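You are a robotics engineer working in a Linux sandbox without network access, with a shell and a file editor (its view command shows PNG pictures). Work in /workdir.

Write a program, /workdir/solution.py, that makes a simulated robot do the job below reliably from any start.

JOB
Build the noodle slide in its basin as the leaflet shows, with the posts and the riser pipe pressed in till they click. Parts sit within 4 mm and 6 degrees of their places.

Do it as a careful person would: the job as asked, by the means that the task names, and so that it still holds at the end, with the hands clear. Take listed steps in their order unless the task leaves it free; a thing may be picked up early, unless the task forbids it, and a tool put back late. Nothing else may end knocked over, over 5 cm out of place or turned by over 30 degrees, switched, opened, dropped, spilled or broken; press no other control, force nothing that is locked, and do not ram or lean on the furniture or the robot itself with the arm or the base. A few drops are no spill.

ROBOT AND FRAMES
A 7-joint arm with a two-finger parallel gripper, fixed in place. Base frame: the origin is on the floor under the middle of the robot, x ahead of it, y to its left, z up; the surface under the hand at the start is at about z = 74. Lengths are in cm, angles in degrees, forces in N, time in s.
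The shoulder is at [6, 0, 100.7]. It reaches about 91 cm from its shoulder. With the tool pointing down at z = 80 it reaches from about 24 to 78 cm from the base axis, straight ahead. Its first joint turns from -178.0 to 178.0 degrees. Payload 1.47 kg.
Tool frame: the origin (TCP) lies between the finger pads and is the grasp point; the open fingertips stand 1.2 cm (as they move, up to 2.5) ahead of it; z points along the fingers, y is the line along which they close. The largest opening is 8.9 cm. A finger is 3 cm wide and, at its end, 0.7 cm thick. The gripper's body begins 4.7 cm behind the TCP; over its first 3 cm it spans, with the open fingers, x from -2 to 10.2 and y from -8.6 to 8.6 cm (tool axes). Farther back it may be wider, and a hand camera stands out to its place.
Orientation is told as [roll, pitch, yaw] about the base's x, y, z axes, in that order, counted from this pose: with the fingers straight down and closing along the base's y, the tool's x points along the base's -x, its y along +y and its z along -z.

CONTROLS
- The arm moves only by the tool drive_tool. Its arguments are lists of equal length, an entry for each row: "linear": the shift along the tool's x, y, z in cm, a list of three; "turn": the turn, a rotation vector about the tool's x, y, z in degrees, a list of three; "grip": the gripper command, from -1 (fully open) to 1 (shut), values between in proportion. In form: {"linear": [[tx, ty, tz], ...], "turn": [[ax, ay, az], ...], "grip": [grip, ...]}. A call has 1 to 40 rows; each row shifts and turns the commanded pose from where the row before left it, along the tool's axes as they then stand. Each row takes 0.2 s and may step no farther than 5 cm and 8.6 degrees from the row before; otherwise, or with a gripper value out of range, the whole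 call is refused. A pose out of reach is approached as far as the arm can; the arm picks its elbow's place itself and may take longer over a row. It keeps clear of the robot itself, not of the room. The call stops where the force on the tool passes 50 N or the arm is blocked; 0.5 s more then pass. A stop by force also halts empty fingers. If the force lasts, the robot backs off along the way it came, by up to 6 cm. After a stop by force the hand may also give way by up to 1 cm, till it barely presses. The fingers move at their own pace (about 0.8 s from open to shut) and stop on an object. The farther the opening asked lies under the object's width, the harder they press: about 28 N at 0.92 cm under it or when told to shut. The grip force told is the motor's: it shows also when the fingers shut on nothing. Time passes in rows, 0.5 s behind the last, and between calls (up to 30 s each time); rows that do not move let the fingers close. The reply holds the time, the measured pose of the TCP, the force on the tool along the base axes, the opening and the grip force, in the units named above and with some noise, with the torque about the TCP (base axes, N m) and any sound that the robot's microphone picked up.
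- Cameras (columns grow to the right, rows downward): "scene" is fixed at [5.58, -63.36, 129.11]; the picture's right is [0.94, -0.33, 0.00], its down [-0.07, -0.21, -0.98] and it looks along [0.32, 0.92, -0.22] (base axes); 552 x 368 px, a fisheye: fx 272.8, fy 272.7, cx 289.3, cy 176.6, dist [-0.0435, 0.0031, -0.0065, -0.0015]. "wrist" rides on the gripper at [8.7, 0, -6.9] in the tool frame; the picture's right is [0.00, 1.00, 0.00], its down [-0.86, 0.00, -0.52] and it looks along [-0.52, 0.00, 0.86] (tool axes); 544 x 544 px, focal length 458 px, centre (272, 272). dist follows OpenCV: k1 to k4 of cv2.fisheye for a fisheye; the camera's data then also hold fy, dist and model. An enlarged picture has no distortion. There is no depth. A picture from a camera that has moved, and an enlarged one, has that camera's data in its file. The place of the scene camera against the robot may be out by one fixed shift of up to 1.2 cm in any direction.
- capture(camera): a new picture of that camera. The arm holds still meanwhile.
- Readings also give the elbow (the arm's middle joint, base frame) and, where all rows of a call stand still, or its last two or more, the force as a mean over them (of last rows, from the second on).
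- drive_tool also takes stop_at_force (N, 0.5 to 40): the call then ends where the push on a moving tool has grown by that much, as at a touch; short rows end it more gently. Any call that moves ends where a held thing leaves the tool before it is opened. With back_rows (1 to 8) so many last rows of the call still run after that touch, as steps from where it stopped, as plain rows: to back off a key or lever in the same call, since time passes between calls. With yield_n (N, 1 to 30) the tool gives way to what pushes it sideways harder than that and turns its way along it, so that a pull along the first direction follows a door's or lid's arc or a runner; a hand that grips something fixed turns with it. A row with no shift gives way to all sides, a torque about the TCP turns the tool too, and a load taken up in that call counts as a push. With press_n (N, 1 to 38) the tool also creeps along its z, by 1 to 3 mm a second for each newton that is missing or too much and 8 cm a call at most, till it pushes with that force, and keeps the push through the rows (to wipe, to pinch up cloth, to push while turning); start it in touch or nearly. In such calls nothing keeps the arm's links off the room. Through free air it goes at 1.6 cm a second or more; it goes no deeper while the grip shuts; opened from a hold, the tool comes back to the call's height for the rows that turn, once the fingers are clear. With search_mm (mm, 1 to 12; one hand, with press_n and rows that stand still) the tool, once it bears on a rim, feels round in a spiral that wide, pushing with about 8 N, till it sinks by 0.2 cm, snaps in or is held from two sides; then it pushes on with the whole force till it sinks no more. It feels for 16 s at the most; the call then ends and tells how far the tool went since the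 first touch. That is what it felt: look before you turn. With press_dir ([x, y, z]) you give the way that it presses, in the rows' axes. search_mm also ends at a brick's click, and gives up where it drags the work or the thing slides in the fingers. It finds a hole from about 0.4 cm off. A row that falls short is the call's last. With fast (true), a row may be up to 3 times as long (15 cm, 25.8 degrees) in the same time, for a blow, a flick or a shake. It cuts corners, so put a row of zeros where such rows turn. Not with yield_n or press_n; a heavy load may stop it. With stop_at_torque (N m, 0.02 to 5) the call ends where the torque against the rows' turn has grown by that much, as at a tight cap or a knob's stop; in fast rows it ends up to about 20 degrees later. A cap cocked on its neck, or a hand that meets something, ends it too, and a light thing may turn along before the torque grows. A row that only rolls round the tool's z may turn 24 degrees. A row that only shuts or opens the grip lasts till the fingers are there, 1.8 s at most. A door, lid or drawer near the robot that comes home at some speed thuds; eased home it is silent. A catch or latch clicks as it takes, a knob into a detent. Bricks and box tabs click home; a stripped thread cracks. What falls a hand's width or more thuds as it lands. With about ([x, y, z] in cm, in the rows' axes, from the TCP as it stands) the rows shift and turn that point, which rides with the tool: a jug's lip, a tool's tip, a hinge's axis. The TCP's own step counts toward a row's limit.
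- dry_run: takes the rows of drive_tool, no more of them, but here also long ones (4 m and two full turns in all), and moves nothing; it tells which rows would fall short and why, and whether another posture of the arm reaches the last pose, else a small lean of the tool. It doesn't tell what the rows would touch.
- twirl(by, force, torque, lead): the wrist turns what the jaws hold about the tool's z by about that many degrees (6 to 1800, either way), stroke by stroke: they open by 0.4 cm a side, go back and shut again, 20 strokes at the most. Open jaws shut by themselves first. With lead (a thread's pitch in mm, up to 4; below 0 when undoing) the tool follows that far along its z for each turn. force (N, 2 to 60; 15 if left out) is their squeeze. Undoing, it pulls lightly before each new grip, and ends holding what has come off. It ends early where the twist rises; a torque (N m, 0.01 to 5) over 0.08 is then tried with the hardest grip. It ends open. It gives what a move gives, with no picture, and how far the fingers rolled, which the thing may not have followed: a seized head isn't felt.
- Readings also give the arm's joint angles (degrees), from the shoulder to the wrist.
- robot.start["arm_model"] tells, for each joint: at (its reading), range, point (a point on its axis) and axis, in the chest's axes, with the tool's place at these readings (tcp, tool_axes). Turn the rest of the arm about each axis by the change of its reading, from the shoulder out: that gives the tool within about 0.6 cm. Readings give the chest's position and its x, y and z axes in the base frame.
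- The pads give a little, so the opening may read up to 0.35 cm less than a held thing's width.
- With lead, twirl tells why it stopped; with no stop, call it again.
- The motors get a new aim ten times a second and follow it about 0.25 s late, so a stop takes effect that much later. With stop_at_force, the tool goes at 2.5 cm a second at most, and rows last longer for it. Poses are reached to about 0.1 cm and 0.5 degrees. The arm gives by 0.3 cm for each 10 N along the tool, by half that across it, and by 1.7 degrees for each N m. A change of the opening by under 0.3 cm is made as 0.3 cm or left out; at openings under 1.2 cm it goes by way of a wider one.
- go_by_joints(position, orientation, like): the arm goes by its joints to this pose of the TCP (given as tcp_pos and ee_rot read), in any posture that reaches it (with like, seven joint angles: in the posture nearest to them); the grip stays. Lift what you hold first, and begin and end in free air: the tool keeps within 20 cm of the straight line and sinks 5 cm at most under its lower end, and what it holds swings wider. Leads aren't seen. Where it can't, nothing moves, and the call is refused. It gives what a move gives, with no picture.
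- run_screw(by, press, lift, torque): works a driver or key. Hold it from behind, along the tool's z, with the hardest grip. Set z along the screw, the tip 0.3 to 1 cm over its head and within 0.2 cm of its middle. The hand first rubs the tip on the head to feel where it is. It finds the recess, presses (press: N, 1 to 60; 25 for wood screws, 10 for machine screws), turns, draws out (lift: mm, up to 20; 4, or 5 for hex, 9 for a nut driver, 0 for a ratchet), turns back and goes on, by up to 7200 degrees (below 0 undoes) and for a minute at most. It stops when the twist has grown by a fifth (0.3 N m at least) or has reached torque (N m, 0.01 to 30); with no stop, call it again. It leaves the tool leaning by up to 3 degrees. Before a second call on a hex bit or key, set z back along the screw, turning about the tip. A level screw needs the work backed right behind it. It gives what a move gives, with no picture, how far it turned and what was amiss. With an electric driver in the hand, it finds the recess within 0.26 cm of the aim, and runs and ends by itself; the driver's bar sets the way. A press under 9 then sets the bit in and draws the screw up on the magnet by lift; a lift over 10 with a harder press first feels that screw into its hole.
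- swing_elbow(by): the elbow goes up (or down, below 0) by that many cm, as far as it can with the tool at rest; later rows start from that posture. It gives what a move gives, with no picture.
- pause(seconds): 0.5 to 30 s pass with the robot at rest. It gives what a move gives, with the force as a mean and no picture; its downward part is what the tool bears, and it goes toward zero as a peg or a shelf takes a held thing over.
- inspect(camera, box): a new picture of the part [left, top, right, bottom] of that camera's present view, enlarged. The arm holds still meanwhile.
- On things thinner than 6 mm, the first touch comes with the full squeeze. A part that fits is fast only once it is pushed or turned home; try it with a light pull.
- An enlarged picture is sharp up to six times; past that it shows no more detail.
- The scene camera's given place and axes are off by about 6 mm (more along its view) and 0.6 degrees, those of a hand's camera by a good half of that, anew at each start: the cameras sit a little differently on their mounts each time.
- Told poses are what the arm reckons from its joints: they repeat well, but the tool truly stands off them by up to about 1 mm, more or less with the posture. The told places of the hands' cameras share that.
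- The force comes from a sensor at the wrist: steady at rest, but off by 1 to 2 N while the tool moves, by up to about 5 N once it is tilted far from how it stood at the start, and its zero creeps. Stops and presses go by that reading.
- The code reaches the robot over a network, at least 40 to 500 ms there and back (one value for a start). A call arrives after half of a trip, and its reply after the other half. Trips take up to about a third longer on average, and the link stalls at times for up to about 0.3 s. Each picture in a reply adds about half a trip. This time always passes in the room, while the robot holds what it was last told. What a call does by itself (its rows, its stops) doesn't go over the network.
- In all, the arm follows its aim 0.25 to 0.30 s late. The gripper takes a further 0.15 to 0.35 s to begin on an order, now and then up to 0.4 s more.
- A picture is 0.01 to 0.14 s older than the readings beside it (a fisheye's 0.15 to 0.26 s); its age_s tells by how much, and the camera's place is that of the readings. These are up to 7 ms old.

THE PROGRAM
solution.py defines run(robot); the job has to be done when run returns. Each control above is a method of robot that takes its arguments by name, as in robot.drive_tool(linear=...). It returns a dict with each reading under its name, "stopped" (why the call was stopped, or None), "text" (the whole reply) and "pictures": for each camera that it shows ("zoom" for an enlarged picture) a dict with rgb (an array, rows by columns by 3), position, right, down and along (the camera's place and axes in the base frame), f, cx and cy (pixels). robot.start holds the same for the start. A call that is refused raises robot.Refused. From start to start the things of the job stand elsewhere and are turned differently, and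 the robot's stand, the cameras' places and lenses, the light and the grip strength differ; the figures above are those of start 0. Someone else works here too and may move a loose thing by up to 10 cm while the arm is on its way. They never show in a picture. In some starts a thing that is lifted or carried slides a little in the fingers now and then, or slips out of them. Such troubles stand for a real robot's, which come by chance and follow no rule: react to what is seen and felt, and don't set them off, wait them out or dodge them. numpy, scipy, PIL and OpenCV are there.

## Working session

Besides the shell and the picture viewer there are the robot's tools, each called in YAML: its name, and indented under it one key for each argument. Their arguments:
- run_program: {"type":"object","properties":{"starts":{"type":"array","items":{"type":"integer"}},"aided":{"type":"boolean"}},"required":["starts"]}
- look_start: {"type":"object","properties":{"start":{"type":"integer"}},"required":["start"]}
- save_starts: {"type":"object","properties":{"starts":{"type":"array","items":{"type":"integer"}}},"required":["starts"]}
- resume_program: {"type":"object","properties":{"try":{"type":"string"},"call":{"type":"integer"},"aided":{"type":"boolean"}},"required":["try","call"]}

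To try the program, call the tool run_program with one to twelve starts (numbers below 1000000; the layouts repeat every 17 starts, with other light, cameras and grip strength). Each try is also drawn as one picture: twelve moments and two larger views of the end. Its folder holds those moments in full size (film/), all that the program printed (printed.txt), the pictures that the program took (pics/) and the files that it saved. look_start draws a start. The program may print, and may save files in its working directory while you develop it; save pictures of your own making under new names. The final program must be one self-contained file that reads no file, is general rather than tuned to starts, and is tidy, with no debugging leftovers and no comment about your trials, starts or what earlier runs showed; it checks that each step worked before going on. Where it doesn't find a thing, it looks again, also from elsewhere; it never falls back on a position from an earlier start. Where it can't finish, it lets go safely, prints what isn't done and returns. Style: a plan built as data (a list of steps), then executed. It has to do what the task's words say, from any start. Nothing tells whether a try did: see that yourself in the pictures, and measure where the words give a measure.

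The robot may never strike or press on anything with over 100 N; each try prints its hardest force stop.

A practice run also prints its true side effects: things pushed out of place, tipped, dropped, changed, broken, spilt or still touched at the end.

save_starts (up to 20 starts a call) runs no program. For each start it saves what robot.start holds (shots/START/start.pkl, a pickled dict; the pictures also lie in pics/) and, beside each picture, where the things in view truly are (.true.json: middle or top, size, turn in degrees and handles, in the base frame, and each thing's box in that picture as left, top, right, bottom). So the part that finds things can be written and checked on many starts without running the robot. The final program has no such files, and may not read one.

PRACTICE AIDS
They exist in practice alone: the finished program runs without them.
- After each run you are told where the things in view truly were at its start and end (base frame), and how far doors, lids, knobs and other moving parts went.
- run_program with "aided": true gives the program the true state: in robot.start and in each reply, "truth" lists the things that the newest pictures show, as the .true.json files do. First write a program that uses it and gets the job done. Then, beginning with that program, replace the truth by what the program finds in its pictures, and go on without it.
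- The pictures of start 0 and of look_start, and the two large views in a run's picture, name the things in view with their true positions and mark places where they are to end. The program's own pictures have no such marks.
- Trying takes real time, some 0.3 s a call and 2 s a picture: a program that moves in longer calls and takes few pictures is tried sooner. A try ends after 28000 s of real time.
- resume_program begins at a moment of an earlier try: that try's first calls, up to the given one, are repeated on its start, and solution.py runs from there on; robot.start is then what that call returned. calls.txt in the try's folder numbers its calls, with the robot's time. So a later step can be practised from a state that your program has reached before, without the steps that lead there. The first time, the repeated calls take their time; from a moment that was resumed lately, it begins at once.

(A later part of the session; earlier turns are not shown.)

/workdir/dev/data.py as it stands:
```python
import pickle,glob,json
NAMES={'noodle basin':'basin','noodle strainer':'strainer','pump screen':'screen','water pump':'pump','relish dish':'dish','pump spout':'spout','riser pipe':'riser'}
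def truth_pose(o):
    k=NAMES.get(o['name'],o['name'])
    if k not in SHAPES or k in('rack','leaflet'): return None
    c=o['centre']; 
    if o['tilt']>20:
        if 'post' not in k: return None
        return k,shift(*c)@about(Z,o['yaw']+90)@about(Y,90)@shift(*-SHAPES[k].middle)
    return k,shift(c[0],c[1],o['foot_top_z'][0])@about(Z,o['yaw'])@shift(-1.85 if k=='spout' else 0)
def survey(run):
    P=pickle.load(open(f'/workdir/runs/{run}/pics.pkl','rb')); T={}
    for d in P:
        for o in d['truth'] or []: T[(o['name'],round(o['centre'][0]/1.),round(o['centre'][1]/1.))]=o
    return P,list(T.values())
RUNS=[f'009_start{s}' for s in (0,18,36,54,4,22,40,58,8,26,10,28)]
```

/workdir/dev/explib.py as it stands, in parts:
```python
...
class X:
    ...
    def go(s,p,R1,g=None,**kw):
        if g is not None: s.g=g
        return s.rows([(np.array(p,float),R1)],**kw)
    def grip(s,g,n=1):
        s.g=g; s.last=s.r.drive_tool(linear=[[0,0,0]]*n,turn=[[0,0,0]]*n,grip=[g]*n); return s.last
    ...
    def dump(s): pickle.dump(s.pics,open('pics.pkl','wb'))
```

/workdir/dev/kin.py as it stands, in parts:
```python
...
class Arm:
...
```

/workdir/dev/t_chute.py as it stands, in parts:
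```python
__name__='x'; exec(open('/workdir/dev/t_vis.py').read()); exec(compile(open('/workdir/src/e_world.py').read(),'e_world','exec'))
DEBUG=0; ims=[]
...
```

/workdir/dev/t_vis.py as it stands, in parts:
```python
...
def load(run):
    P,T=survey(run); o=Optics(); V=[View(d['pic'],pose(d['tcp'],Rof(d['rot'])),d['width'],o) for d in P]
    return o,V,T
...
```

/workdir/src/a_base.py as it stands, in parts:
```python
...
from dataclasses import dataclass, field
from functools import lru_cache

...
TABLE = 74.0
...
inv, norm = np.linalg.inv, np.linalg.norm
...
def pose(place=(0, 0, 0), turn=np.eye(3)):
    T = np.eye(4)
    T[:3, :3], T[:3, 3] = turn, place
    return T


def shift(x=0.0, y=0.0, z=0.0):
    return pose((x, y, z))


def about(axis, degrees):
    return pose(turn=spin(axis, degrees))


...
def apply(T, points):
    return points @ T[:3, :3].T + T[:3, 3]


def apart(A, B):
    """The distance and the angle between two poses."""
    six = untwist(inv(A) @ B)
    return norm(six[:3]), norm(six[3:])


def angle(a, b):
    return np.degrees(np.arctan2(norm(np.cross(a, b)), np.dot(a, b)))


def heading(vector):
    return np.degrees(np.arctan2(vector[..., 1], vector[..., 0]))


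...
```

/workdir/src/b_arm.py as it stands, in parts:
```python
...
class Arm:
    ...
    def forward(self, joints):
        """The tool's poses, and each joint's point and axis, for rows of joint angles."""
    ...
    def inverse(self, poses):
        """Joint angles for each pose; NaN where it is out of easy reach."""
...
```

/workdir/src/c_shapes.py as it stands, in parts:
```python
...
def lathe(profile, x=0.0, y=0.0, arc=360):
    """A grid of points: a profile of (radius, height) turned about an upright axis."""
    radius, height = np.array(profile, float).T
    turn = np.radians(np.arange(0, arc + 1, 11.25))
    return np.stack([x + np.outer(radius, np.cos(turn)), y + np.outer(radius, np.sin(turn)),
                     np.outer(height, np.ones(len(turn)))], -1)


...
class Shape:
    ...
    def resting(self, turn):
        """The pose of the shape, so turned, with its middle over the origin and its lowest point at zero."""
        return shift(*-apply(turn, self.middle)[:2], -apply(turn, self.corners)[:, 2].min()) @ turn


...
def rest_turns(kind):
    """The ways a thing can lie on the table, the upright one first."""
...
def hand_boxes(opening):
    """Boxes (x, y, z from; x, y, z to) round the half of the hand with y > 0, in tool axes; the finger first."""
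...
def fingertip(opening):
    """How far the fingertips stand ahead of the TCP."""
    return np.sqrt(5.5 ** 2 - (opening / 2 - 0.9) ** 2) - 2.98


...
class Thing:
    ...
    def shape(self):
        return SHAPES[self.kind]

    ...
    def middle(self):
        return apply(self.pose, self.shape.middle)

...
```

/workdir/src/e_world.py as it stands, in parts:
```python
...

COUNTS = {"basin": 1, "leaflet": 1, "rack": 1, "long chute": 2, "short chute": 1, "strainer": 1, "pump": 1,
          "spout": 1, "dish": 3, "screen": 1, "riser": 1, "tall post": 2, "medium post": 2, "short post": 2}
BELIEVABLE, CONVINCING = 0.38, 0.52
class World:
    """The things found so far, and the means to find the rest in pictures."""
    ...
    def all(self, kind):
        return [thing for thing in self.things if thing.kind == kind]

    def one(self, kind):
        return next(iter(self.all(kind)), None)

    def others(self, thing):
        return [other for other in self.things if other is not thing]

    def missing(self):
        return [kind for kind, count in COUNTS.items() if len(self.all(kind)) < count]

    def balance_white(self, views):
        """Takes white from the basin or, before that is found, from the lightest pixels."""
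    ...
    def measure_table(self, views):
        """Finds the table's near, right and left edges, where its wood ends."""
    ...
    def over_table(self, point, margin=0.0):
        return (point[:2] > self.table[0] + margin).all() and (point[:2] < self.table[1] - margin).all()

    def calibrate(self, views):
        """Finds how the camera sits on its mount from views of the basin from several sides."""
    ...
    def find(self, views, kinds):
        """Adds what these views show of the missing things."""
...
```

View /workdir/runs/009_start0/film.png

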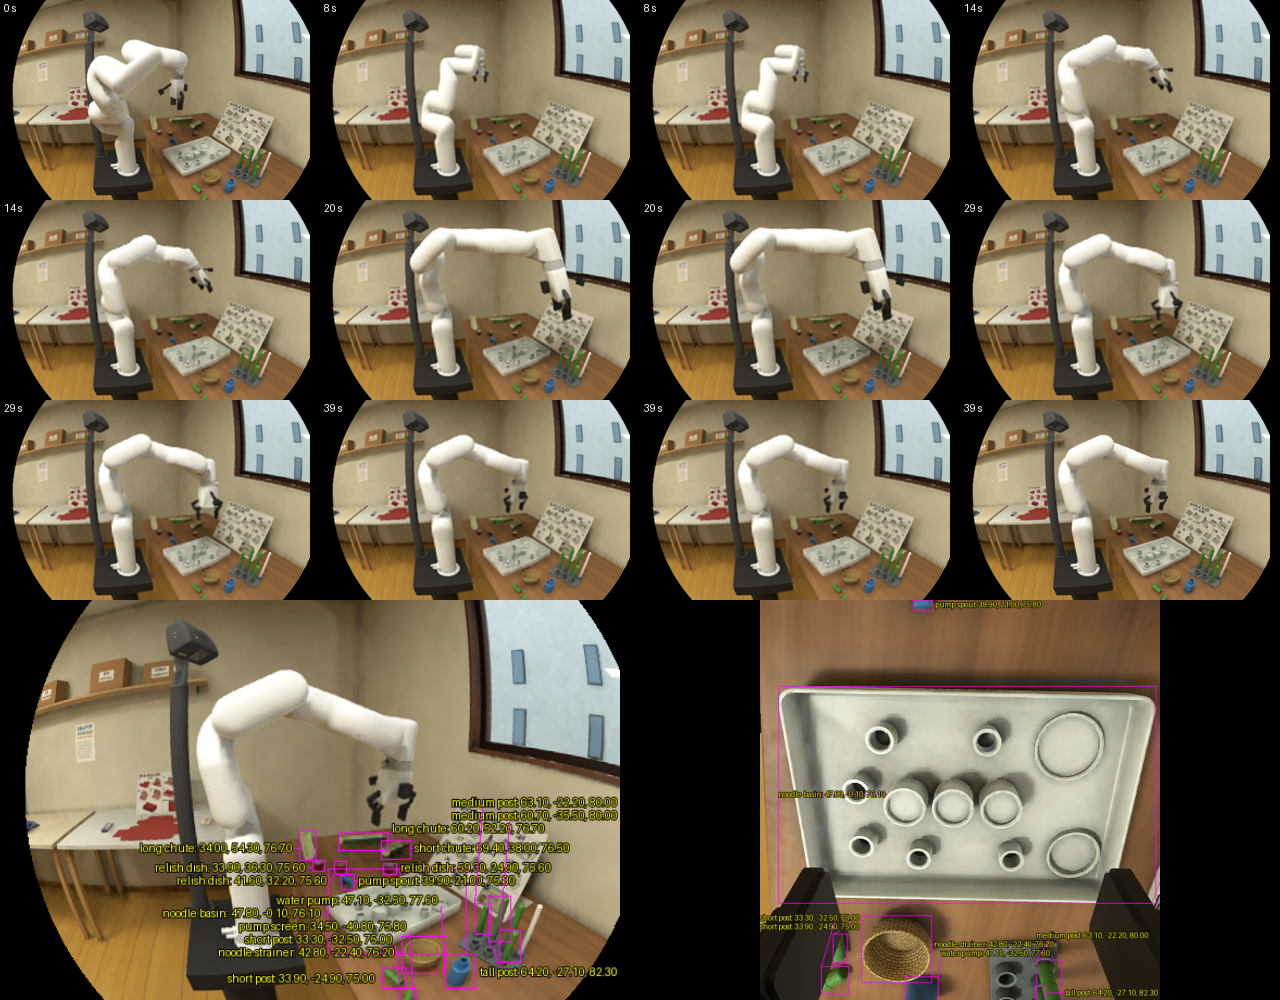

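```bash
cd /workdir && ls pics runs/002_start1 runs/003_start3 runs/004_start2 | head -80; cat runs/009_start0/calls.txt | head -20
```

```text
pics:
a.png
b.png
f_dish.png
f_long.png
f_pump.png
f_screen.png
f_short.png
f_spout.png
f_strainer.png
leaf.png
m1.png

runs/002_start1:
pics

runs/003_start3:
calls.txt
film
film.png
pics
printed.txt
solution.py

runs/004_start2:
calls.txt
film
film.png
leaflet.png
pics
printed.txt
solution.py
1 0.8 s drive_tool
2 4.5 s go_by_joints
3 7.9 s drive_tool
4 8.1 s capture
5 10.3 s drive_tool
6 10.4 s capture
7 13.7 s drive_tool
8 13.8 s capture
9 17.3 s drive_tool
10 17.4 s capture
11 19.7 s drive_tool
12 19.8 s capture
13 23.4 s drive_tool
14 23.6 s capture
15 29.4 s drive_tool
16 29.6 s capture
17 34.2 s drive_tool
18 34.4 s capture
19 39.0 s drive_tool
20 39.1 s capture
```

View /workdir/runs/004_start2/leaflet.png

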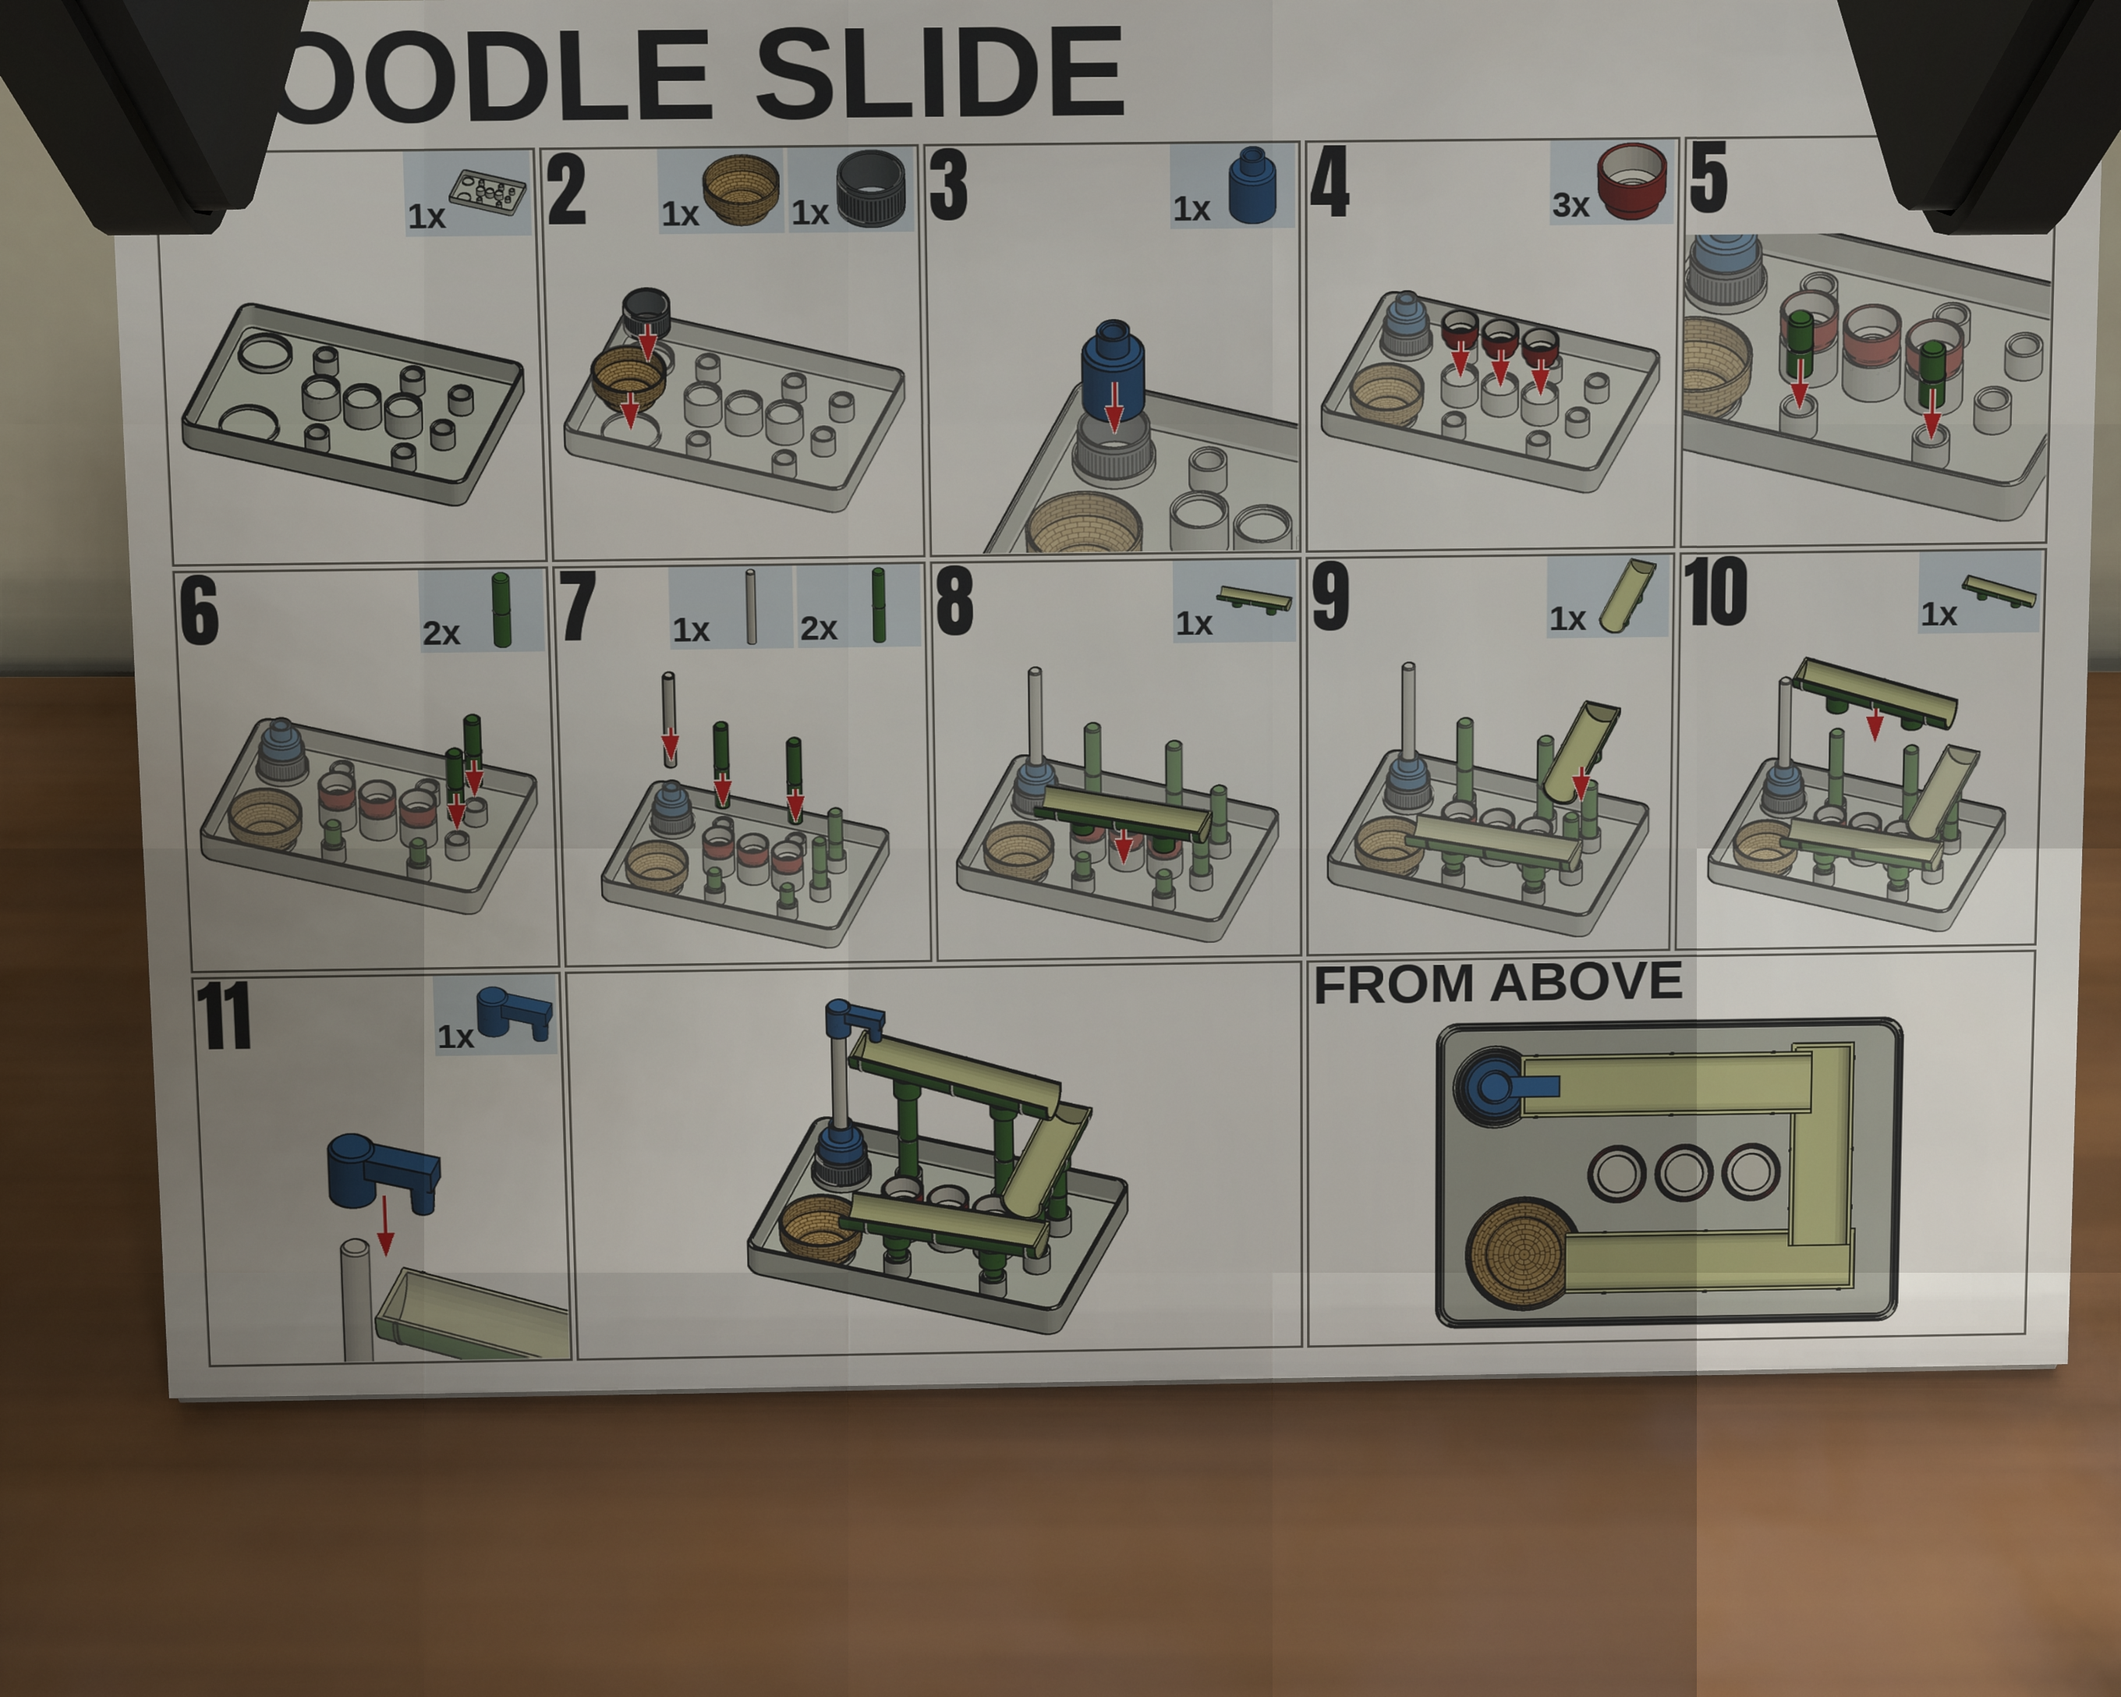

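```bash
cd /workdir && cat > src/f_planner.py <<'EOF'

# ---------------------------------------------------------------- room to move

DOWN = np.diag([1.0, -1, -1, 1])
MARGINS = (0, 0.25, 0.5, 1, 2, 3)
CROWDING = np.array([np.inf, 9, 4, 1.6, 0.6, 0.2, 0])
CRUISE = TABLE + 9


@lru_cache
def hand_points(opening):
    """Points all over the hand in tool axes, the foremost first."""
    boxes, found = hand_boxes(opening), []
    for box, step in zip(boxes, 3 * [0.5] + len(boxes) * [1.2]):
        lines = [np.linspace(a, b, int(np.ceil((b - a) / step)) + 1) for a, b in zip(box[:3], box[3:])]
        grid = np.stack(np.meshgrid(*lines), -1).reshape(-1, 1, 3)
        buried = ((grid > boxes[:, :3] + 0.01) & (grid < boxes[:, 3:] - 0.01)).all(2).any(1)
        found.append(grid[~buried & (grid[:, 0, 1] >= 0), 0])
    points = np.concatenate(found + [half * [1, -1, 1] for half in found])
    return points[np.argsort(-points[:, 2])]


class Terrain:
    """The heights of all that stands on the table, widened by each of the margins.

    Whatever is above it can go straight up without touching anything.
    """
    CELL, CORNER, SIZE = 0.25, np.array([-20, -90]), np.array([520, 760])

    def __init__(self, things, arm):
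        self.arm, heights = arm, np.zeros(self.SIZE, np.float32)
        for thing in things:
            points = apply(thing.pose, np.r_[thing.shape.points, thing.shape.corners])
            np.maximum.at(heights.reshape(-1), self.cells(points), points[:, 2] - TABLE)
        heights = cv2.morphologyEx(heights, cv2.MORPH_CLOSE, np.ones((2, 2)), anchor=(0, 0))
        foot = np.unravel_index(self.cells(arm.shoulder), self.SIZE)
        cv2.circle(heights, (int(foot[1]), int(foot[0])), int(7 / self.CELL), arm.shoulder[2] - TABLE, -1)
        self.layers = []
        for margin in MARGINS:
            disc = cv2.getStructuringElement(cv2.MORPH_ELLIPSE, 2 * (2 * int(margin / self.CELL) + 1,))
            self.layers.append(cv2.dilate(heights + (heights > 1.2) * np.float32(0.6 * margin), disc).ravel() + TABLE + 0.12)

    def cells(self, points):
        index = np.clip(((points[..., :2] - self.CORNER) / self.CELL).astype(int), 0, self.SIZE - 1)
        return index[..., 0] * self.SIZE[1] + index[..., 1]

    def above(self, points):
        """For each set of points, how many of the margins it keeps."""
        cells = self.cells(points)
        return sum((points[..., 2] > layer[cells]).all(-1) for layer in self.layers)

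    def room(self, poses, points):
        """For each pose, how many of the margins these points keep."""
        room = np.full(len(poses), len(MARGINS))
        for some in np.array_split(points, len(points) // 300 + 1):
            alive = np.flatnonzero(room)
            placed = some @ poses[alive, :3, :3].transpose(0, 2, 1) + poses[alive, None, :3, 3]
            room[alive] = np.minimum(room[alive], self.above(placed))
        return room

    def room_for_arm(self, joints):
        """For each posture, how many of the margins the forearm and the wrist keep."""
        pivots = self.arm.forward(joints)[1]
        spine = np.concatenate([np.linspace(pivots[:, 5], pivots[:, k], 8, axis=1)[:, :6] for k in (3, 6)], 1)
        belly = lathe([(0, -6.5), (3.5, -5.5), (6, -2.5)])[:, :-1:2].reshape(-1, 3)
        return self.above((spine[:, :, None] + belly).reshape(len(joints), spine.shape[1] * len(belly), 3))


# ---------------------------------------------------------------- ways to hold the things

@dataclass
class Hold:
    """A line on a part that the pads can bear on from both sides, and the spots on it to put between them."""
    width: float
    line: tuple
    spots: tuple
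    across: tuple = (0, 1, 0)
    cost: float = 0.0


def round_hold(width, low, high, *heights, radius=0.0, cost=0.0):
    return Hold(width, ((0, radius, low), (0, radius, high)), [(0, radius, z) for z in heights], cost=cost)


def rod_holds(width, length):
    return [round_hold(width, 0.2, length - 0.2, length - 0.9, length - 1.6, *[length / 2 + 1.5] * (length > 8))]


def chute_holds(half, rim):
    def on_rim(x):
        return x, 0, rim - 0.07 * x - 0.2
    return [Hold(4.8, (on_rim(-half), on_rim(half)), [on_rim(x)], cost=0.3 * abs(x)) for x in (0, -2, 2, -4, 4)]


HOLDS = {
    "strainer": [round_hold(0.6, 2.9, 4.4, 3.85, radius=4.2)],
    "screen": [round_hold(5.54, 0, 3.6, 2.4, 2.9), round_hold(0.85, 0, 3.6, 2.6, radius=2.35, cost=2)],
    "pump": [round_hold(2.5, 5.45, 7.3, 6.5), round_hold(4.74, 0.2, 5.2, 4.7, 3.0)],
    "dish": [round_hold(4.5, 1.4, 3.2, 2.3), round_hold(1.05, 1.4, 3.2, 2.5, radius=1.72, cost=4)],
    "short post": rod_holds(2.0, 5.5),
    "medium post": rod_holds(2.0, 10.5),
    "tall post": rod_holds(2.0, 15.0),
    "riser": rod_holds(1.6, 16.8),
    "long chute": chute_holds(11.27, 4.69),
    "short chute": chute_holds(8.0, 4.55),
    "spout": [round_hold(2.6, 0, 3.4, 2.2), Hold(1.6, ((1.3, 0, 2.7), (4.9, 0, 2.7)), [(3.2, 0, 2.7)], cost=3),
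              Hold(6.25, ((1.83, 0, 2.1), (1.83, 0, 3.4)), [(1.83, 0, 2.7)], (1, 0, 0), 4)],
}
PAD_SPOTS = [(0, 0.8), (0, 1.5), (0.95, 0.55), (-0.95, 0.55)]


@dataclass
class Grip:
    """The tool's pose in the axes of the part that it holds."""
    tool: np.ndarray
    width: float
    cost: float = 0.0


@lru_cache
def grips(kind):
    found = []
    for hold in HOLDS[kind]:
        line, tip = np.linspace(*hold.line, 100), fingertip(hold.width)
        for spot, side, lean, (aside, depth) in product(hold.spots, (1, -1), range(-180, 180, 15), PAD_SPOTS):
            if side < 0 and kind in ROUND and spot[1] == 0:
                continue
            facing = about(Z, heading(side * np.array(hold.across)) - 90) @ about(Y, lean) @ DOWN
            tool = pose(spot) @ facing @ shift(-aside, 0, depth - tip)
            x, _, z = apply(inv(tool), line).T
            on_pad = (abs(x) < 1.5) & (z < tip) & (z > tip - 4)
            bearing = on_pad.mean() * norm(line[-1] - line[0])
            if bearing > 0.9:
                found.append(Grip(tool, hold.width, hold.cost + 3 / min(bearing, 3) + abs(aside) + 0.3 * (depth < 1)))
    return found


@dataclass
class Stance:
    """Where the hand takes or leaves a part, how far it opens there, and what speaks against it."""
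    cost: float = np.inf
    tool: np.ndarray = None
    opening: float = 0.0


class Planner:
    """Chooses grips, viewpoints and paths that are in reach and clear of the known things."""

    def __init__(self, arm, world, camera):
        self.arm, self.world, self.camera = arm, world, camera

    def terrain(self, without=None, extra=()):
        return Terrain(self.world.others(without) + list(extra), self.arm)

    def stances(self, part, place, choices):
        """For each grip, the best way for the hand to stand when the part is at this place."""
        if part.kind in ROUND:
            axis = place[:3, 2]
            place = pose(place[:3, 3]) @ about(Z, heading(axis)) @ about(Y, angle(axis, Z))
        spins = np.array([about(Z, turn) for turn in range(0, 360 if part.kind in ROUND else 1, 15)])
        tools = (place @ spins @ np.array([grip.tool for grip in choices])[:, None]).reshape(-1, 4, 4)
        widths = np.repeat([grip.width for grip in choices], len(spins))
        lean = np.degrees(np.arccos(np.clip(-tools[:, 2, 2], -1, 1)))
        tried = np.flatnonzero((lean < 68) & (abs(tools[:, 2, 1]) < 0.55))
        around, with_part = self.terrain(part), self.terrain(part, [Thing(part.kind, place)])
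        shut = np.zeros(len(tools), int)
        for width in set(widths):
            alike = tried[widths[tried] == width]
            shut[alike] = around.room(tools[alike], hand_points(width))
        tried = np.flatnonzero(shut)
        joints = self.arm.inverse(tools[tried])
        reached = np.isfinite(joints + self.arm.inverse(shift(z=9) @ tools[tried])).all(1)
        tried, joints = tried[reached], joints[reached]
        shut[tried] = np.minimum(shut[tried], around.room_for_arm(joints))
        awkward = (lean[tried] / 40) ** 2 + (joints[:, 4] / 80) ** 2 + (joints[:, 6] / 170) ** 4 + 6 * tools[tried, 2, 1] ** 2
        best = [Stance() for _ in choices]
        for width, gap in product(set(widths), (0.4, 0.7, 1.3)):
            alike, opening = widths[tried] == width, min(width + 2 * gap, 8.8)
            room = np.minimum(shut[tried[alike]], with_part.room(tools[tried[alike]], hand_points(opening)))
            for index, cost in zip(tried[alike], CROWDING[room] + awkward[alike] + 0.2 / gap):
                if cost < best[index // len(spins)].cost:
                    best[index // len(spins)] = Stance(cost, tools[index], opening)
        return best

    def viewpoint(self, target, distance, near, leans=(0, 15, 30, 45)):
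        """A pose of the hand, like the given one if it can be, from which the camera sees the target."""
        back = pose(-apply(self.camera, Z * distance))
        poses = np.array([pose(target) @ about(Z, yaw + heading(near[:3, 0])) @ about(Y, -lean) @ DOWN @ back
                          for yaw in range(0, 360, 20) for lean in leans])
        joints, terrain = self.arm.inverse(poses), self.terrain()
        reached = np.isfinite(joints).all(1)
        poses, joints = poses[reached], joints[reached]
        room = np.minimum(terrain.room(poses, hand_points(8.8)), terrain.room_for_arm(joints))
        sight = terrain.above(poses[:, None, :3, 3] + apply(self.camera, np.outer(np.arange(0, distance - 6, 0.5), Z))
                              @ poses[:, :3, :3].transpose(0, 2, 1))
        costs = [apart(near, T)[1] + 15 * (len(MARGINS) - clear) if free >= 5 else np.inf
                 for T, free, clear in zip(poses, room, sight)]
        return poses[np.argmin(costs)] if np.isfinite(costs).any() else None

    def route(self, start, goal, points, terrain):
        """Poses that lead up from the start, across by the joints, and to a place straight over the goal."""
        ends = []
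        for end in (start, goal):
            column = np.array([shift(z=rise) @ end for rise in np.arange(0, 32, 1.5)])
            joints = self.arm.inverse(column)
            reached = np.isfinite(joints).all(1)
            if not reached.any():
                return None
            column, joints = column[reached], joints[reached]
            lowest = column[:, 2, 3] + (points @ column[0, 2, :3]).min()
            merit = np.minimum(terrain.room(column, points), 5) + np.minimum(lowest - CRUISE, 0) / 3
            ends.append(joints[merit.argmax()])
        routes = []
        for hoist in (0, 6, 12, 20, 30, 40):
            raised = [np.maximum(end - hoist * np.eye(7)[1], Arm.LOW) for end in ends]
            corners = [ends[0], *raised, ends[1]]
            joints = np.concatenate([ends[:1]] + [np.linspace(a, b, int(abs(b - a).max() / 2.5) + 2)[1:]
                                                  for a, b in zip(corners, corners[1:])])
            poses = self.arm.forward(joints)[0]
            room = np.minimum(terrain.room(poses, points), terrain.room_for_arm(joints))
            lowest = poses[:, 2, 3] + (poses[:, 2, :3] @ points.T).min(1)
            routes.append((min(room.min(), 5), min(lowest.min(), CRUISE) // 1, -hoist, poses))
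        room, *_, poses = max(routes, key=lambda route: route[:3])
        return poses if room >= 3 else None
EOF
sed -i 's/^from functools import lru_cache/from functools import lru_cache\nfrom itertools import product/' src/a_base.py
cat > dev/mkworlds.py <<'EOF'
__name__='x'; exec(open('/workdir/dev/t_vis.py').read()); exec(compile(open('/workdir/src/e_world.py').read(),'e_world','exec'))
DEBUG=0
for i in sys.argv[1:]:
    o,V,T=load(RUNS[int(i)]); W=World(); W.optics=o; W.balance_white(V[:6]); W.find(V[:6],['basin']); W.balance_white(V[6:])
    W.calibrate(V[5:]); W.measure_table(V[:6]); W.find(V,W.missing())
    pickle.dump(([(t.kind,t.pose) for t in W.things],W.table),open(f'/workdir/dev/world{i}.pkl','wb'))
    b=W.one('basin'); l=W.one('leaflet')
    print(i,W.missing(),b.middle.round(),l and (l.pose[:3,3].round(),heading(l.pose[:3,0]).round()),W.table.round().tolist())
EOF
export OMP_NUM_THREADS=1; (python dev/mkworlds.py 0 1 2 3 4 5 & python dev/mkworlds.py 6 7 8 9 10 11; wait); python - <<'EOF'
import json
for n in ('009_zoom','004_wrist'): print(open(f'/workdir/runs/005_start2/pics/{n}.json').read())
EOF
```

```text
0 [] [48. -0. 76.] (array([74., -2., 74.]), np.float64(4.0)) [[24.0, -58.0], [101.0, 70.0]]
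1 [] [42.  5. 76.] (array([66.,  0., 74.]), np.float64(3.0)) [[19.0, -59.0], [101.0, 70.0]]
2 [] [47. 17. 76.] (array([71., 17., 74.]), np.float64(1.0)) [[24.0, -50.0], [101.0, 80.0]]
3 [] [48. 11. 76.] (array([66., 15., 74.]), np.float64(3.0)) [[25.0, -55.0], [101.0, 75.0]]
4 ['leaflet'] [50. 25. 76.] None [[24.0, -40.0], [101.0, 87.0]]
5 [] [51.  5. 76.] (array([70.,  8., 74.]), np.float64(-10.0)) [[24.0, -58.0], [101.0, 70.0]]
6 [] [45. 16. 76.] (array([74., 17., 74.]), np.float64(-0.0)) [[25.0, -50.0], [101.0, 80.0]]
7 [] [46. 20. 76.] (array([67., 13., 74.]), np.float64(-4.0)) [[19.0, -45.0], [101.0, 85.0]]
8 [] [43. 15. 76.] (array([72.,  3., 74.]), np.float64(1.0)) [[24.0, -50.0], [101.0, 80.0]]
9 [] [49. 16. 76.] (array([72., 11., 74.]), np.float64(15.0)) [[24.0, -50.0], [101.0, 80.0]]
10 [] [47. 12. 76.] (array([72.,  6., 74.]), np.float64(1.0)) [[24.0, -55.0], [101.0, 75.0]]
11 ['screen', 'short post'] [50. 22. 76.] (array([67., 24., 74.]), np.float64(8.0)) [[24.0, -45.0], [101.0, 85.0]]
{"position": [41.07, 6.84, 104.97], "right": [0.001, 1.0, -0.0031], "down": [0.9992, -0.0009, 0.0391], "along": [0.0391, -0.0031, -0.9992], "f": 1016.3, "cx": 273.1, "cy": 273.1, "age_s": 0.046}
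{"position": [45.64, 16.79, 117.01], "right": [0.0006, 1.0, 0.0031], "down": [0.9993, -0.0007, 0.0379], "along": [0.0379, 0.0031, -0.9993], "f": 457.7, "cx": 272.0, "cy": 272.0, "age_s": 0.033}
```

```bash
cd /workdir && cat >> src/f_planner.py <<'EOF'

    def resting_places(self, part):
        """Poses in which the part could be put down on free table within easy reach."""
        terrain = self.terrain(part)
        free = cv2.distanceTransform((terrain.layers[0] < TABLE + 0.2).reshape(Terrain.SIZE).astype(np.uint8), cv2.DIST_L2, 5)
        spots = [spot for spot in np.mgrid[20:70:2, -60:80:2].reshape(2, -1).T
                 if self.world.over_table(spot, part.shape.radius + 3) and 30 < norm(spot - self.arm.shoulder[:2]) < 62]
        gaps = free.ravel()[terrain.cells(np.array(spots))] * Terrain.CELL
        chosen = []
        for index in np.argsort(-gaps):
            if len(chosen) < 2 and all(norm(spots[index] - spot) > 15 for spot in chosen):
                chosen.append(spots[index])
        turns = rest_turns(part.kind)[part.kind in RODS[:3]:] if part.kind in ROUND else rest_turns(part.kind)[:1]
        places = [shift(*spot, TABLE) @ about(Z, yaw) @ part.shape.resting(turn) for spot in chosen for turn in turns
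                  for yaw in range(0, 1 if part.kind in ROUND and abs(turn[2, 2]) > 0.9 else 360, 45)]
        lifted = np.array([shift(z=2) @ place for place in places])
        return [place for place, room in zip(places, terrain.room(lifted, part.shape.cloud)) if room >= 5]

    def transfer(self, part, goal):
        """The best way to bring the part to the goal or, where one grip won't do, to a better place to take it from."""
        choices = grips(part.kind)
        own = np.array([grip.cost for grip in choices])

        def costs(stances):
            return np.array([stance.cost for stance in stances])

        starts = [part.pose] + [part.pose @ shift(z=part.shape.high[2]) @ about(Y, 180)] * (part.kind in RODS and part.tilt > 60)
        taken = [min(stances, key=lambda stance: stance.cost)
                 for stances in zip(*(self.stances(part, start, choices) for start in starts))]
        last = costs(self.stances(part, goal, choices)) + own
        best = Transfer.cheapest(costs(taken) + last, choices, taken, goal)
        if best.cost > DETOUR + 6:
            for place in self.resting_places(part):
                there = costs(self.stances(part, place, choices))
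                first = costs(taken) + own + there + DETOUR + min((there + last).min(), 100 + angle(place[:3, 2], Z))
                best = min(best, Transfer.cheapest(first, choices, taken, place), key=lambda way: way.cost)
        return best
EOF
python - <<'EOF'
s=open('/workdir/src/f_planner.py').read()
s=s.replace('''class Planner:
''','''@dataclass
class Transfer:
    """One move of a part: the grip, the stance to take it in, and the place where it is to go."""
    cost: float
    grip: Grip
    stance: Stance
    place: np.ndarray

    @classmethod
    def cheapest(cls, costs, choices, stances, place):
        return cls(costs.min(), choices[costs.argmin()], stances[costs.argmin()], place)


class Planner:
''')
s=s.replace("CRUISE = TABLE + 9\n","CRUISE = TABLE + 9\nDETOUR = 6\n")
open('/workdir/src/f_planner.py','w').write(s)
EOF
cat > src/i_plan.py <<'EOF'

# ---------------------------------------------------------------- the plan

@dataclass
class Step:
    """One part to fit: its number in the leaflet, its pose in the basin's axes, and how deep it sinks into its seat."""
    number: int
    kind: str
    place: np.ndarray
    depth: float
    clicks: bool = False


def chute_place(posts, yaw):
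    middle = np.mean(POST_SOCKETS[posts], 0)
    return shift(*middle, FLOOR + SHAPES[posts + " post"].high[2] - CHUTE_SEAT) @ about(Z, yaw)


CHUTE_SEAT, RISER_SEAT, SPOUT_SEAT = 1.4, 1.8, 1.8
RISER_FOOT = FLOOR + SHAPES["pump"].high[2] - RISER_SEAT

PLAN = [
    Step(2, "strainer", shift(*STRAINER_RING, FLOOR), 0.6),
    Step(2, "screen", shift(*PUMP_RING, FLOOR), 0.9),
    Step(3, "pump", shift(*PUMP_RING, FLOOR), 3.6),
    *[Step(4, "dish", shift(*at, 3.6), 0.6) for at in DISH_HOLDERS],
    *[Step(5, "short post", shift(*at, FLOOR), 2.4, clicks=True) for at in POST_SOCKETS["short"]],
    *[Step(6, "medium post", shift(*at, FLOOR), 2.4, clicks=True) for at in POST_SOCKETS["medium"]],
    Step(7, "riser", shift(*PUMP_RING, RISER_FOOT), RISER_SEAT, clicks=True),
    *[Step(7, "tall post", shift(*at, FLOOR), 2.4, clicks=True) for at in POST_SOCKETS["tall"]],
    Step(8, "long chute", chute_place("short", 180), CHUTE_SEAT),
    Step(9, "short chute", chute_place("medium", -90), CHUTE_SEAT),
    Step(10, "long chute", chute_place("tall", 0), CHUTE_SEAT),
    Step(11, "spout", shift(*PUMP_RING, RISER_FOOT + SHAPES["riser"].high[2] - SPOUT_SEAT), SPOUT_SEAT),
]
EOF
cat > dev/t_plan.py <<'EOF'
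import sys,time,pickle
for f in 'a_base b_arm c_shapes d_vision e_world f_planner i_plan'.split(): exec(compile(open(f'/workdir/src/{f}.py').read(),f,'exec'))
arm=Arm(pickle.load(open('/workdir/shots/0/start.pkl','rb')))
CAM=pose([8.68,0,-6.93],np.array([[0,1,0],[-0.8558,0,-0.5173],[-0.5173,0,0.8558]]).T)
def lean(T): return angle(-T[:3,2],Z)
for i in sys.argv[1:]:
    W=World(); th,W.table=pickle.load(open(f'/workdir/dev/world{i}.pkl','rb')); W.things=[Thing(k,p) for k,p in th]; P=Planner(arm,W,CAM); b=W.one('basin')
    out=[]
    for s in PLAN:
        t0=time.time(); goal=b.pose@s.place
        for k in range(3):
            parts=[p for p in W.all(s.kind) if p.on is not b]
            if not parts: break
            part,way=min(((p,P.transfer(p,goal)) for p in parts),key=lambda x:x[1].cost)
            if not np.isfinite(way.cost): out.append(f'{s.kind} FAIL {part.middle.round()}'); part.local=goal; break
            st=P.stances(part,way.place,[way.grip])[0]
            pts=np.r_[hand_points(way.grip.width),apply(inv(way.grip.tool),part.shape.cloud)]
            r=P.route(way.stance.tool,st.tool,pts,P.terrain(part))
            v=P.viewpoint(part.middle,24,way.stance.tool)
            out.append(f'{s.kind} {way.cost:.1f} w{way.grip.width} g{way.grip.cost:.1f} take {way.stance.cost:.1f}/{lean(way.stance.tool):.0f} put {st.cost:.1f}/{lean(st.tool):.0f}'+(' NOROUTE' if r is None else '')+(' NOVIEW' if v is None else '')+(' STAGE' if way.place is not goal else '')+f' {time.time()-t0:.0f}s')
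            part.local=way.place
            if way.place is goal: break
        if parts: part.local,part.on=s.place,b
    print(i,*(out if len(sys.argv)==2 else [o for o in out if any(c in o for c in('FAIL','NO','STAGE')) or float(o.split(' w')[0].split()[-1])>9]),sep='\n  ')
EOF
OMP_NUM_THREADS=1 python dev/t_plan.py 0
```

```text
Traceback (most recent call last):
  File "/workdir/dev/t_plan.py", line 14, in <module>
    part,way=min(((p,P.transfer(p,goal)) for p in parts),key=lambda x:x[1].cost)
             ~~~^^^^^^^^^^^^^^^^^^^^^^^^^^^^^^^^^^^^^^^^^^^^^^^^^^^^^^^^^^^^^^^^
  File "/workdir/dev/t_plan.py", line 14, in <genexpr>
    part,way=min(((p,P.transfer(p,goal)) for p in parts),key=lambda x:x[1].cost)
                     ~~~~~~~~~~^^^^^^^^
  File "f_planner", line 265, in transfer
TypeError: can't multiply sequence by non-int of type 'numpy.bool'
```

```bash
cd /workdir && python - <<'EOF'
s=open('/workdir/src/f_planner.py').read()
s=s.replace('''        starts = [part.pose] + [part.pose @ shift(z=part.shape.high[2]) @ about(Y, 180)] * (part.kind in RODS and part.tilt > 60)
''','''        starts = [part.pose]
        if part.kind in RODS and part.tilt > 60:
            starts.append(part.pose @ shift(z=part.shape.high[2]) @ about(Y, 180))
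''')
open('/workdir/src/f_planner.py','w').write(s)
EOF
OMP_NUM_THREADS=1 python dev/t_plan.py 0
```

```text
0
  strainer 5.5 w0.6 g2.0 take 1.8/0 put 1.8/0 1s
  screen 7.5 w0.85 g4.0 take 1.8/0 put 1.8/0 1s
  pump 5.0 w2.5 g3.5 take 0.8/0 put 0.8/0 1s
  dish 4.6 w4.5 g2.1 take 0.8/0 put 1.8/0 3s
  dish 5.6 w4.5 g2.1 take 1.8/0 put 1.8/0 2s
  dish 5.6 w4.5 g2.1 take 1.8/0 put 1.8/0 1s
  short post 9.9 w2.0 g3.5 take 4.0/60 put 2.3/30 4s
  short post 18.5 w2.0 g3.0 take 2.4/30 put 3.4/60 STAGE 3s
  short post 3.8 w2.0 g2.3 take 0.8/0 put 0.8/0 4s
  medium post 4.5 w2.0 g1.0 take 1.8/0 put 1.8/0 3s
  medium post 4.9 w2.0 g1.0 take 1.9/15 put 1.9/15 1s
  riser 4.8 w1.6 g1.0 take 1.9/15 put 1.9/15 2s
  tall post 4.1 w2.0 g1.3 take 1.9/15 put 0.9/15 2s
  tall post 3.6 w2.0 g1.0 take 0.8/0 put 1.8/0 2s
  long chute 4.8 w4.8 g1.0 take 1.9/15 put 1.9/15 1s
  short chute 5.1 w4.8 g1.0 take 1.9/15 put 2.2/15 1s
  long chute 4.5 w4.8 g1.0 take 1.8/0 put 1.8/0 0s
  spout 7.9 w1.6 g4.0 take 2.0/15 put 1.9/15 0s
```

```bash
cd /workdir && export OMP_NUM_THREADS=1; (python dev/t_plan.py 1 2 3 4 5 > /tmp/a.txt & python dev/t_plan.py 6 7 8 9 10 11 > /tmp/b.txt; wait); cat /tmp/a.txt /tmp/b.txt
```

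```text
1
  short post 18.4 w2.0 g3.0 take 2.3/30 put 3.2/60 STAGE 6s
  short post 21.3 w2.0 g3.0 take 5.3/30 put 3.2/60 STAGE 3s
  spout 10.1 w6.25 g6.3 take 1.9/15 put 1.9/15 0s
2
  short post 17.6 w2.0 g3.3 take 3.3/45 put 11.0/45 6s
  short post 19.5 w2.0 g2.2 take 0.9/0 put 0.8/0 STAGE 3s
  short post 9.6 w2.0 g3.5 take 3.7/60 put 2.3/30 4s
  spout 10.1 w6.25 g6.3 take 1.9/15 put 1.9/15 0s
3
  short post 19.3 w2.0 g1.3 take 1.8/0 put 0.8/0 STAGE 6s
  short post 9.4 w2.0 g3.5 take 3.4/60 put 2.5/30 9s
  short post FAIL [ 78. -11.  75.]
  short chute 11.8 w4.8 g1.9 take 9.2/0 put 0.8/0 0s
4
  short post 17.0 w2.0 g3.3 take 2.6/45 put 11.1/45 6s
  short post 18.9 w2.0 g3.0 take 2.3/30 put 3.8/60 STAGE 3s
  short chute 23.3 w4.8 g3.5 take 5.8/45 put 3.9/45 STAGE 3s
  spout 9.2 w1.6 g4.3 take 2.4/30 put 2.6/30 0s
5
  short post 10.9 w2.0 g3.5 take 4.9/60 put 2.5/30 3s
  short post 20.5 w2.0 g2.4 take 1.9/15 put 1.0/15 STAGE 3s
  short post 9.2 w2.0 g3.5 take 3.4/60 put 2.3/30 4s
  short chute 12.1 w4.8 g1.0 take 9.3/0 put 1.8/0 3s
6
  short post 10.8 w2.0 g3.5 take 4.9/60 put 2.4/30 4s
  short post 19.2 w2.0 g1.3 take 1.8/0 put 0.8/0 STAGE 3s
  short post 9.3 w2.0 g3.5 take 3.5/60 put 2.3/30 4s
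7
  short post 11.0 w2.0 g3.5 take 5.1/60 put 2.4/30 4s
  short post 22.9 w2.0 g2.2 take 4.2/0 put 0.8/0 STAGE 3s
  short post 9.7 w2.0 g3.5 take 3.9/60 put 2.3/30 4s
  short chute FAIL [37. 67. 77.]
  spout 25.2 w6.25 g6.3 take 2.4/30 put 2.6/30 STAGE 2s
8
  screen 9.9 w0.85 g4.0 take 4.2/0 put 1.8/0 1s
  short post 10.5 w2.0 g3.5 take 4.6/60 put 2.4/30 3s
  short post 19.4 w2.0 g1.3 take 1.9/0 put 0.8/0 STAGE 3s
  short post 9.3 w2.0 g3.5 take 3.5/60 put 2.3/30 3s
  short chute 9.2 w4.8 g1.6 take 2.9/30 put 4.7/30 0s
9
  short post 18.7 w2.0 g3.3 take 4.0/45 put 11.5/45 6s
  short post 19.2 w2.0 g1.3 take 1.8/0 put 0.8/0 STAGE 3s
  short post 9.3 w2.0 g3.5 take 3.5/60 put 2.3/30 4s
10
  screen 10.7 w5.54 g3.5 take 2.3/30 put 4.9/30 1s
  short post 16.9 w2.0 g3.3 take 3.2/45 put 10.4/45 6s
  short post 19.5 w2.0 g1.3 take 1.8/0 put 0.8/0 STAGE 3s
  short post 9.6 w2.0 g3.5 take 3.8/60 put 2.3/30 4s
  short chute FAIL [61. 60. 77.]
11
  short post 18.0 w2.0 g3.3 take 3.7/45 put 11.1/45 3s
  short chute 10.3 w4.8 g2.8 take 5.0/30 put 2.5/30 0s
  spout 26.8 w6.25 g7.6 take 2.4/30 put 2.5/30 STAGE 2s
```

```bash
cd /workdir && cat > dev/t_dbg.py <<'EOF'
import sys
args=sys.argv[1:]; sys.argv=sys.argv[:1]; exec(open('/workdir/dev/t_plan.py').read())
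ims=[]
for a in args:
    i,kind=a.split(':')
    W=World(); th,W.table=pickle.load(open(f'/workdir/dev/world{i}.pkl','rb')); W.things=[Thing(k,p) for k,p in th]; P=Planner(arm,W,CAM); b=W.one('basin')
    h=P.terrain().layers[0].reshape(Terrain.SIZE)[100:480,120:720]-TABLE
    ims.append(cv2.applyColorMap(np.clip(h**.5*55,0,255).astype('u1'),cv2.COLORMAP_TURBO)[::-1,::-1])
    for p in W.all(kind):
        G=grips(kind); S=P.stances(p,p.pose,G)
        print(i,kind,p.middle.round(1),heading(p.pose[:3,0]).round(),norm(p.middle[:2]-[6,0]).round(),heading(p.middle-[6,0,0]).round(),sorted((round(float(s.cost),1),g.width,round(float(g.cost),1),round(lean(s.tool))) for s,g in zip(S,G) if s.tool is not None)[:12])
while len(ims)%2: ims.append(ims[0]*0)
cv2.imwrite('/workdir/pics/a.png',np.vstack([np.hstack(ims[i:i+2]) for i in range(0,len(ims),2)]))
EOF
OMP_NUM_THREADS=1 python dev/t_dbg.py 0:spout "7:short chute" "10:short chute" "3:short post"
```

```text
0 spout [40.1 21.  75.8] -74.0 40.0 32.0 [(1.8, 1.6, 4.0, 0), (1.8, 1.6, 4.3, 0), (1.8, 1.6, 5.6, 0), (1.8, 2.6, 1.1, 0), (1.8, 2.6, 1.8, 0), (1.8, 2.6, 3.0, 0), (1.8, 2.6, 3.0, 0), (1.8, 6.25, 6.3, 0), (1.8, 6.25, 6.6, 0), (1.8, 6.25, 7.7, 0), (1.8, 6.25, 7.7, 0), (1.9, 1.6, 4.0, 0)]
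7 short chute [37.5 67.2 76.6] 148.0 74.0 65.0 []
10 short chute [61.3 59.7 76.6] 109.0 81.0 47.0 []
3 short post [ 64.5 -37.3  75. ] -65.0 69.0 -33.0 [(1.8, 2.0, 1.3, 0), (1.8, 2.0, 1.7, 0), (1.8, 2.0, 2.2, 0), (1.8, 2.0, 2.3, 0), (1.8, 2.0, 2.8, 0), (1.8, 2.0, 3.6, 0)]
3 short post [ 78.4 -11.2  75. ] -52.0 73.0 -9.0 []
```

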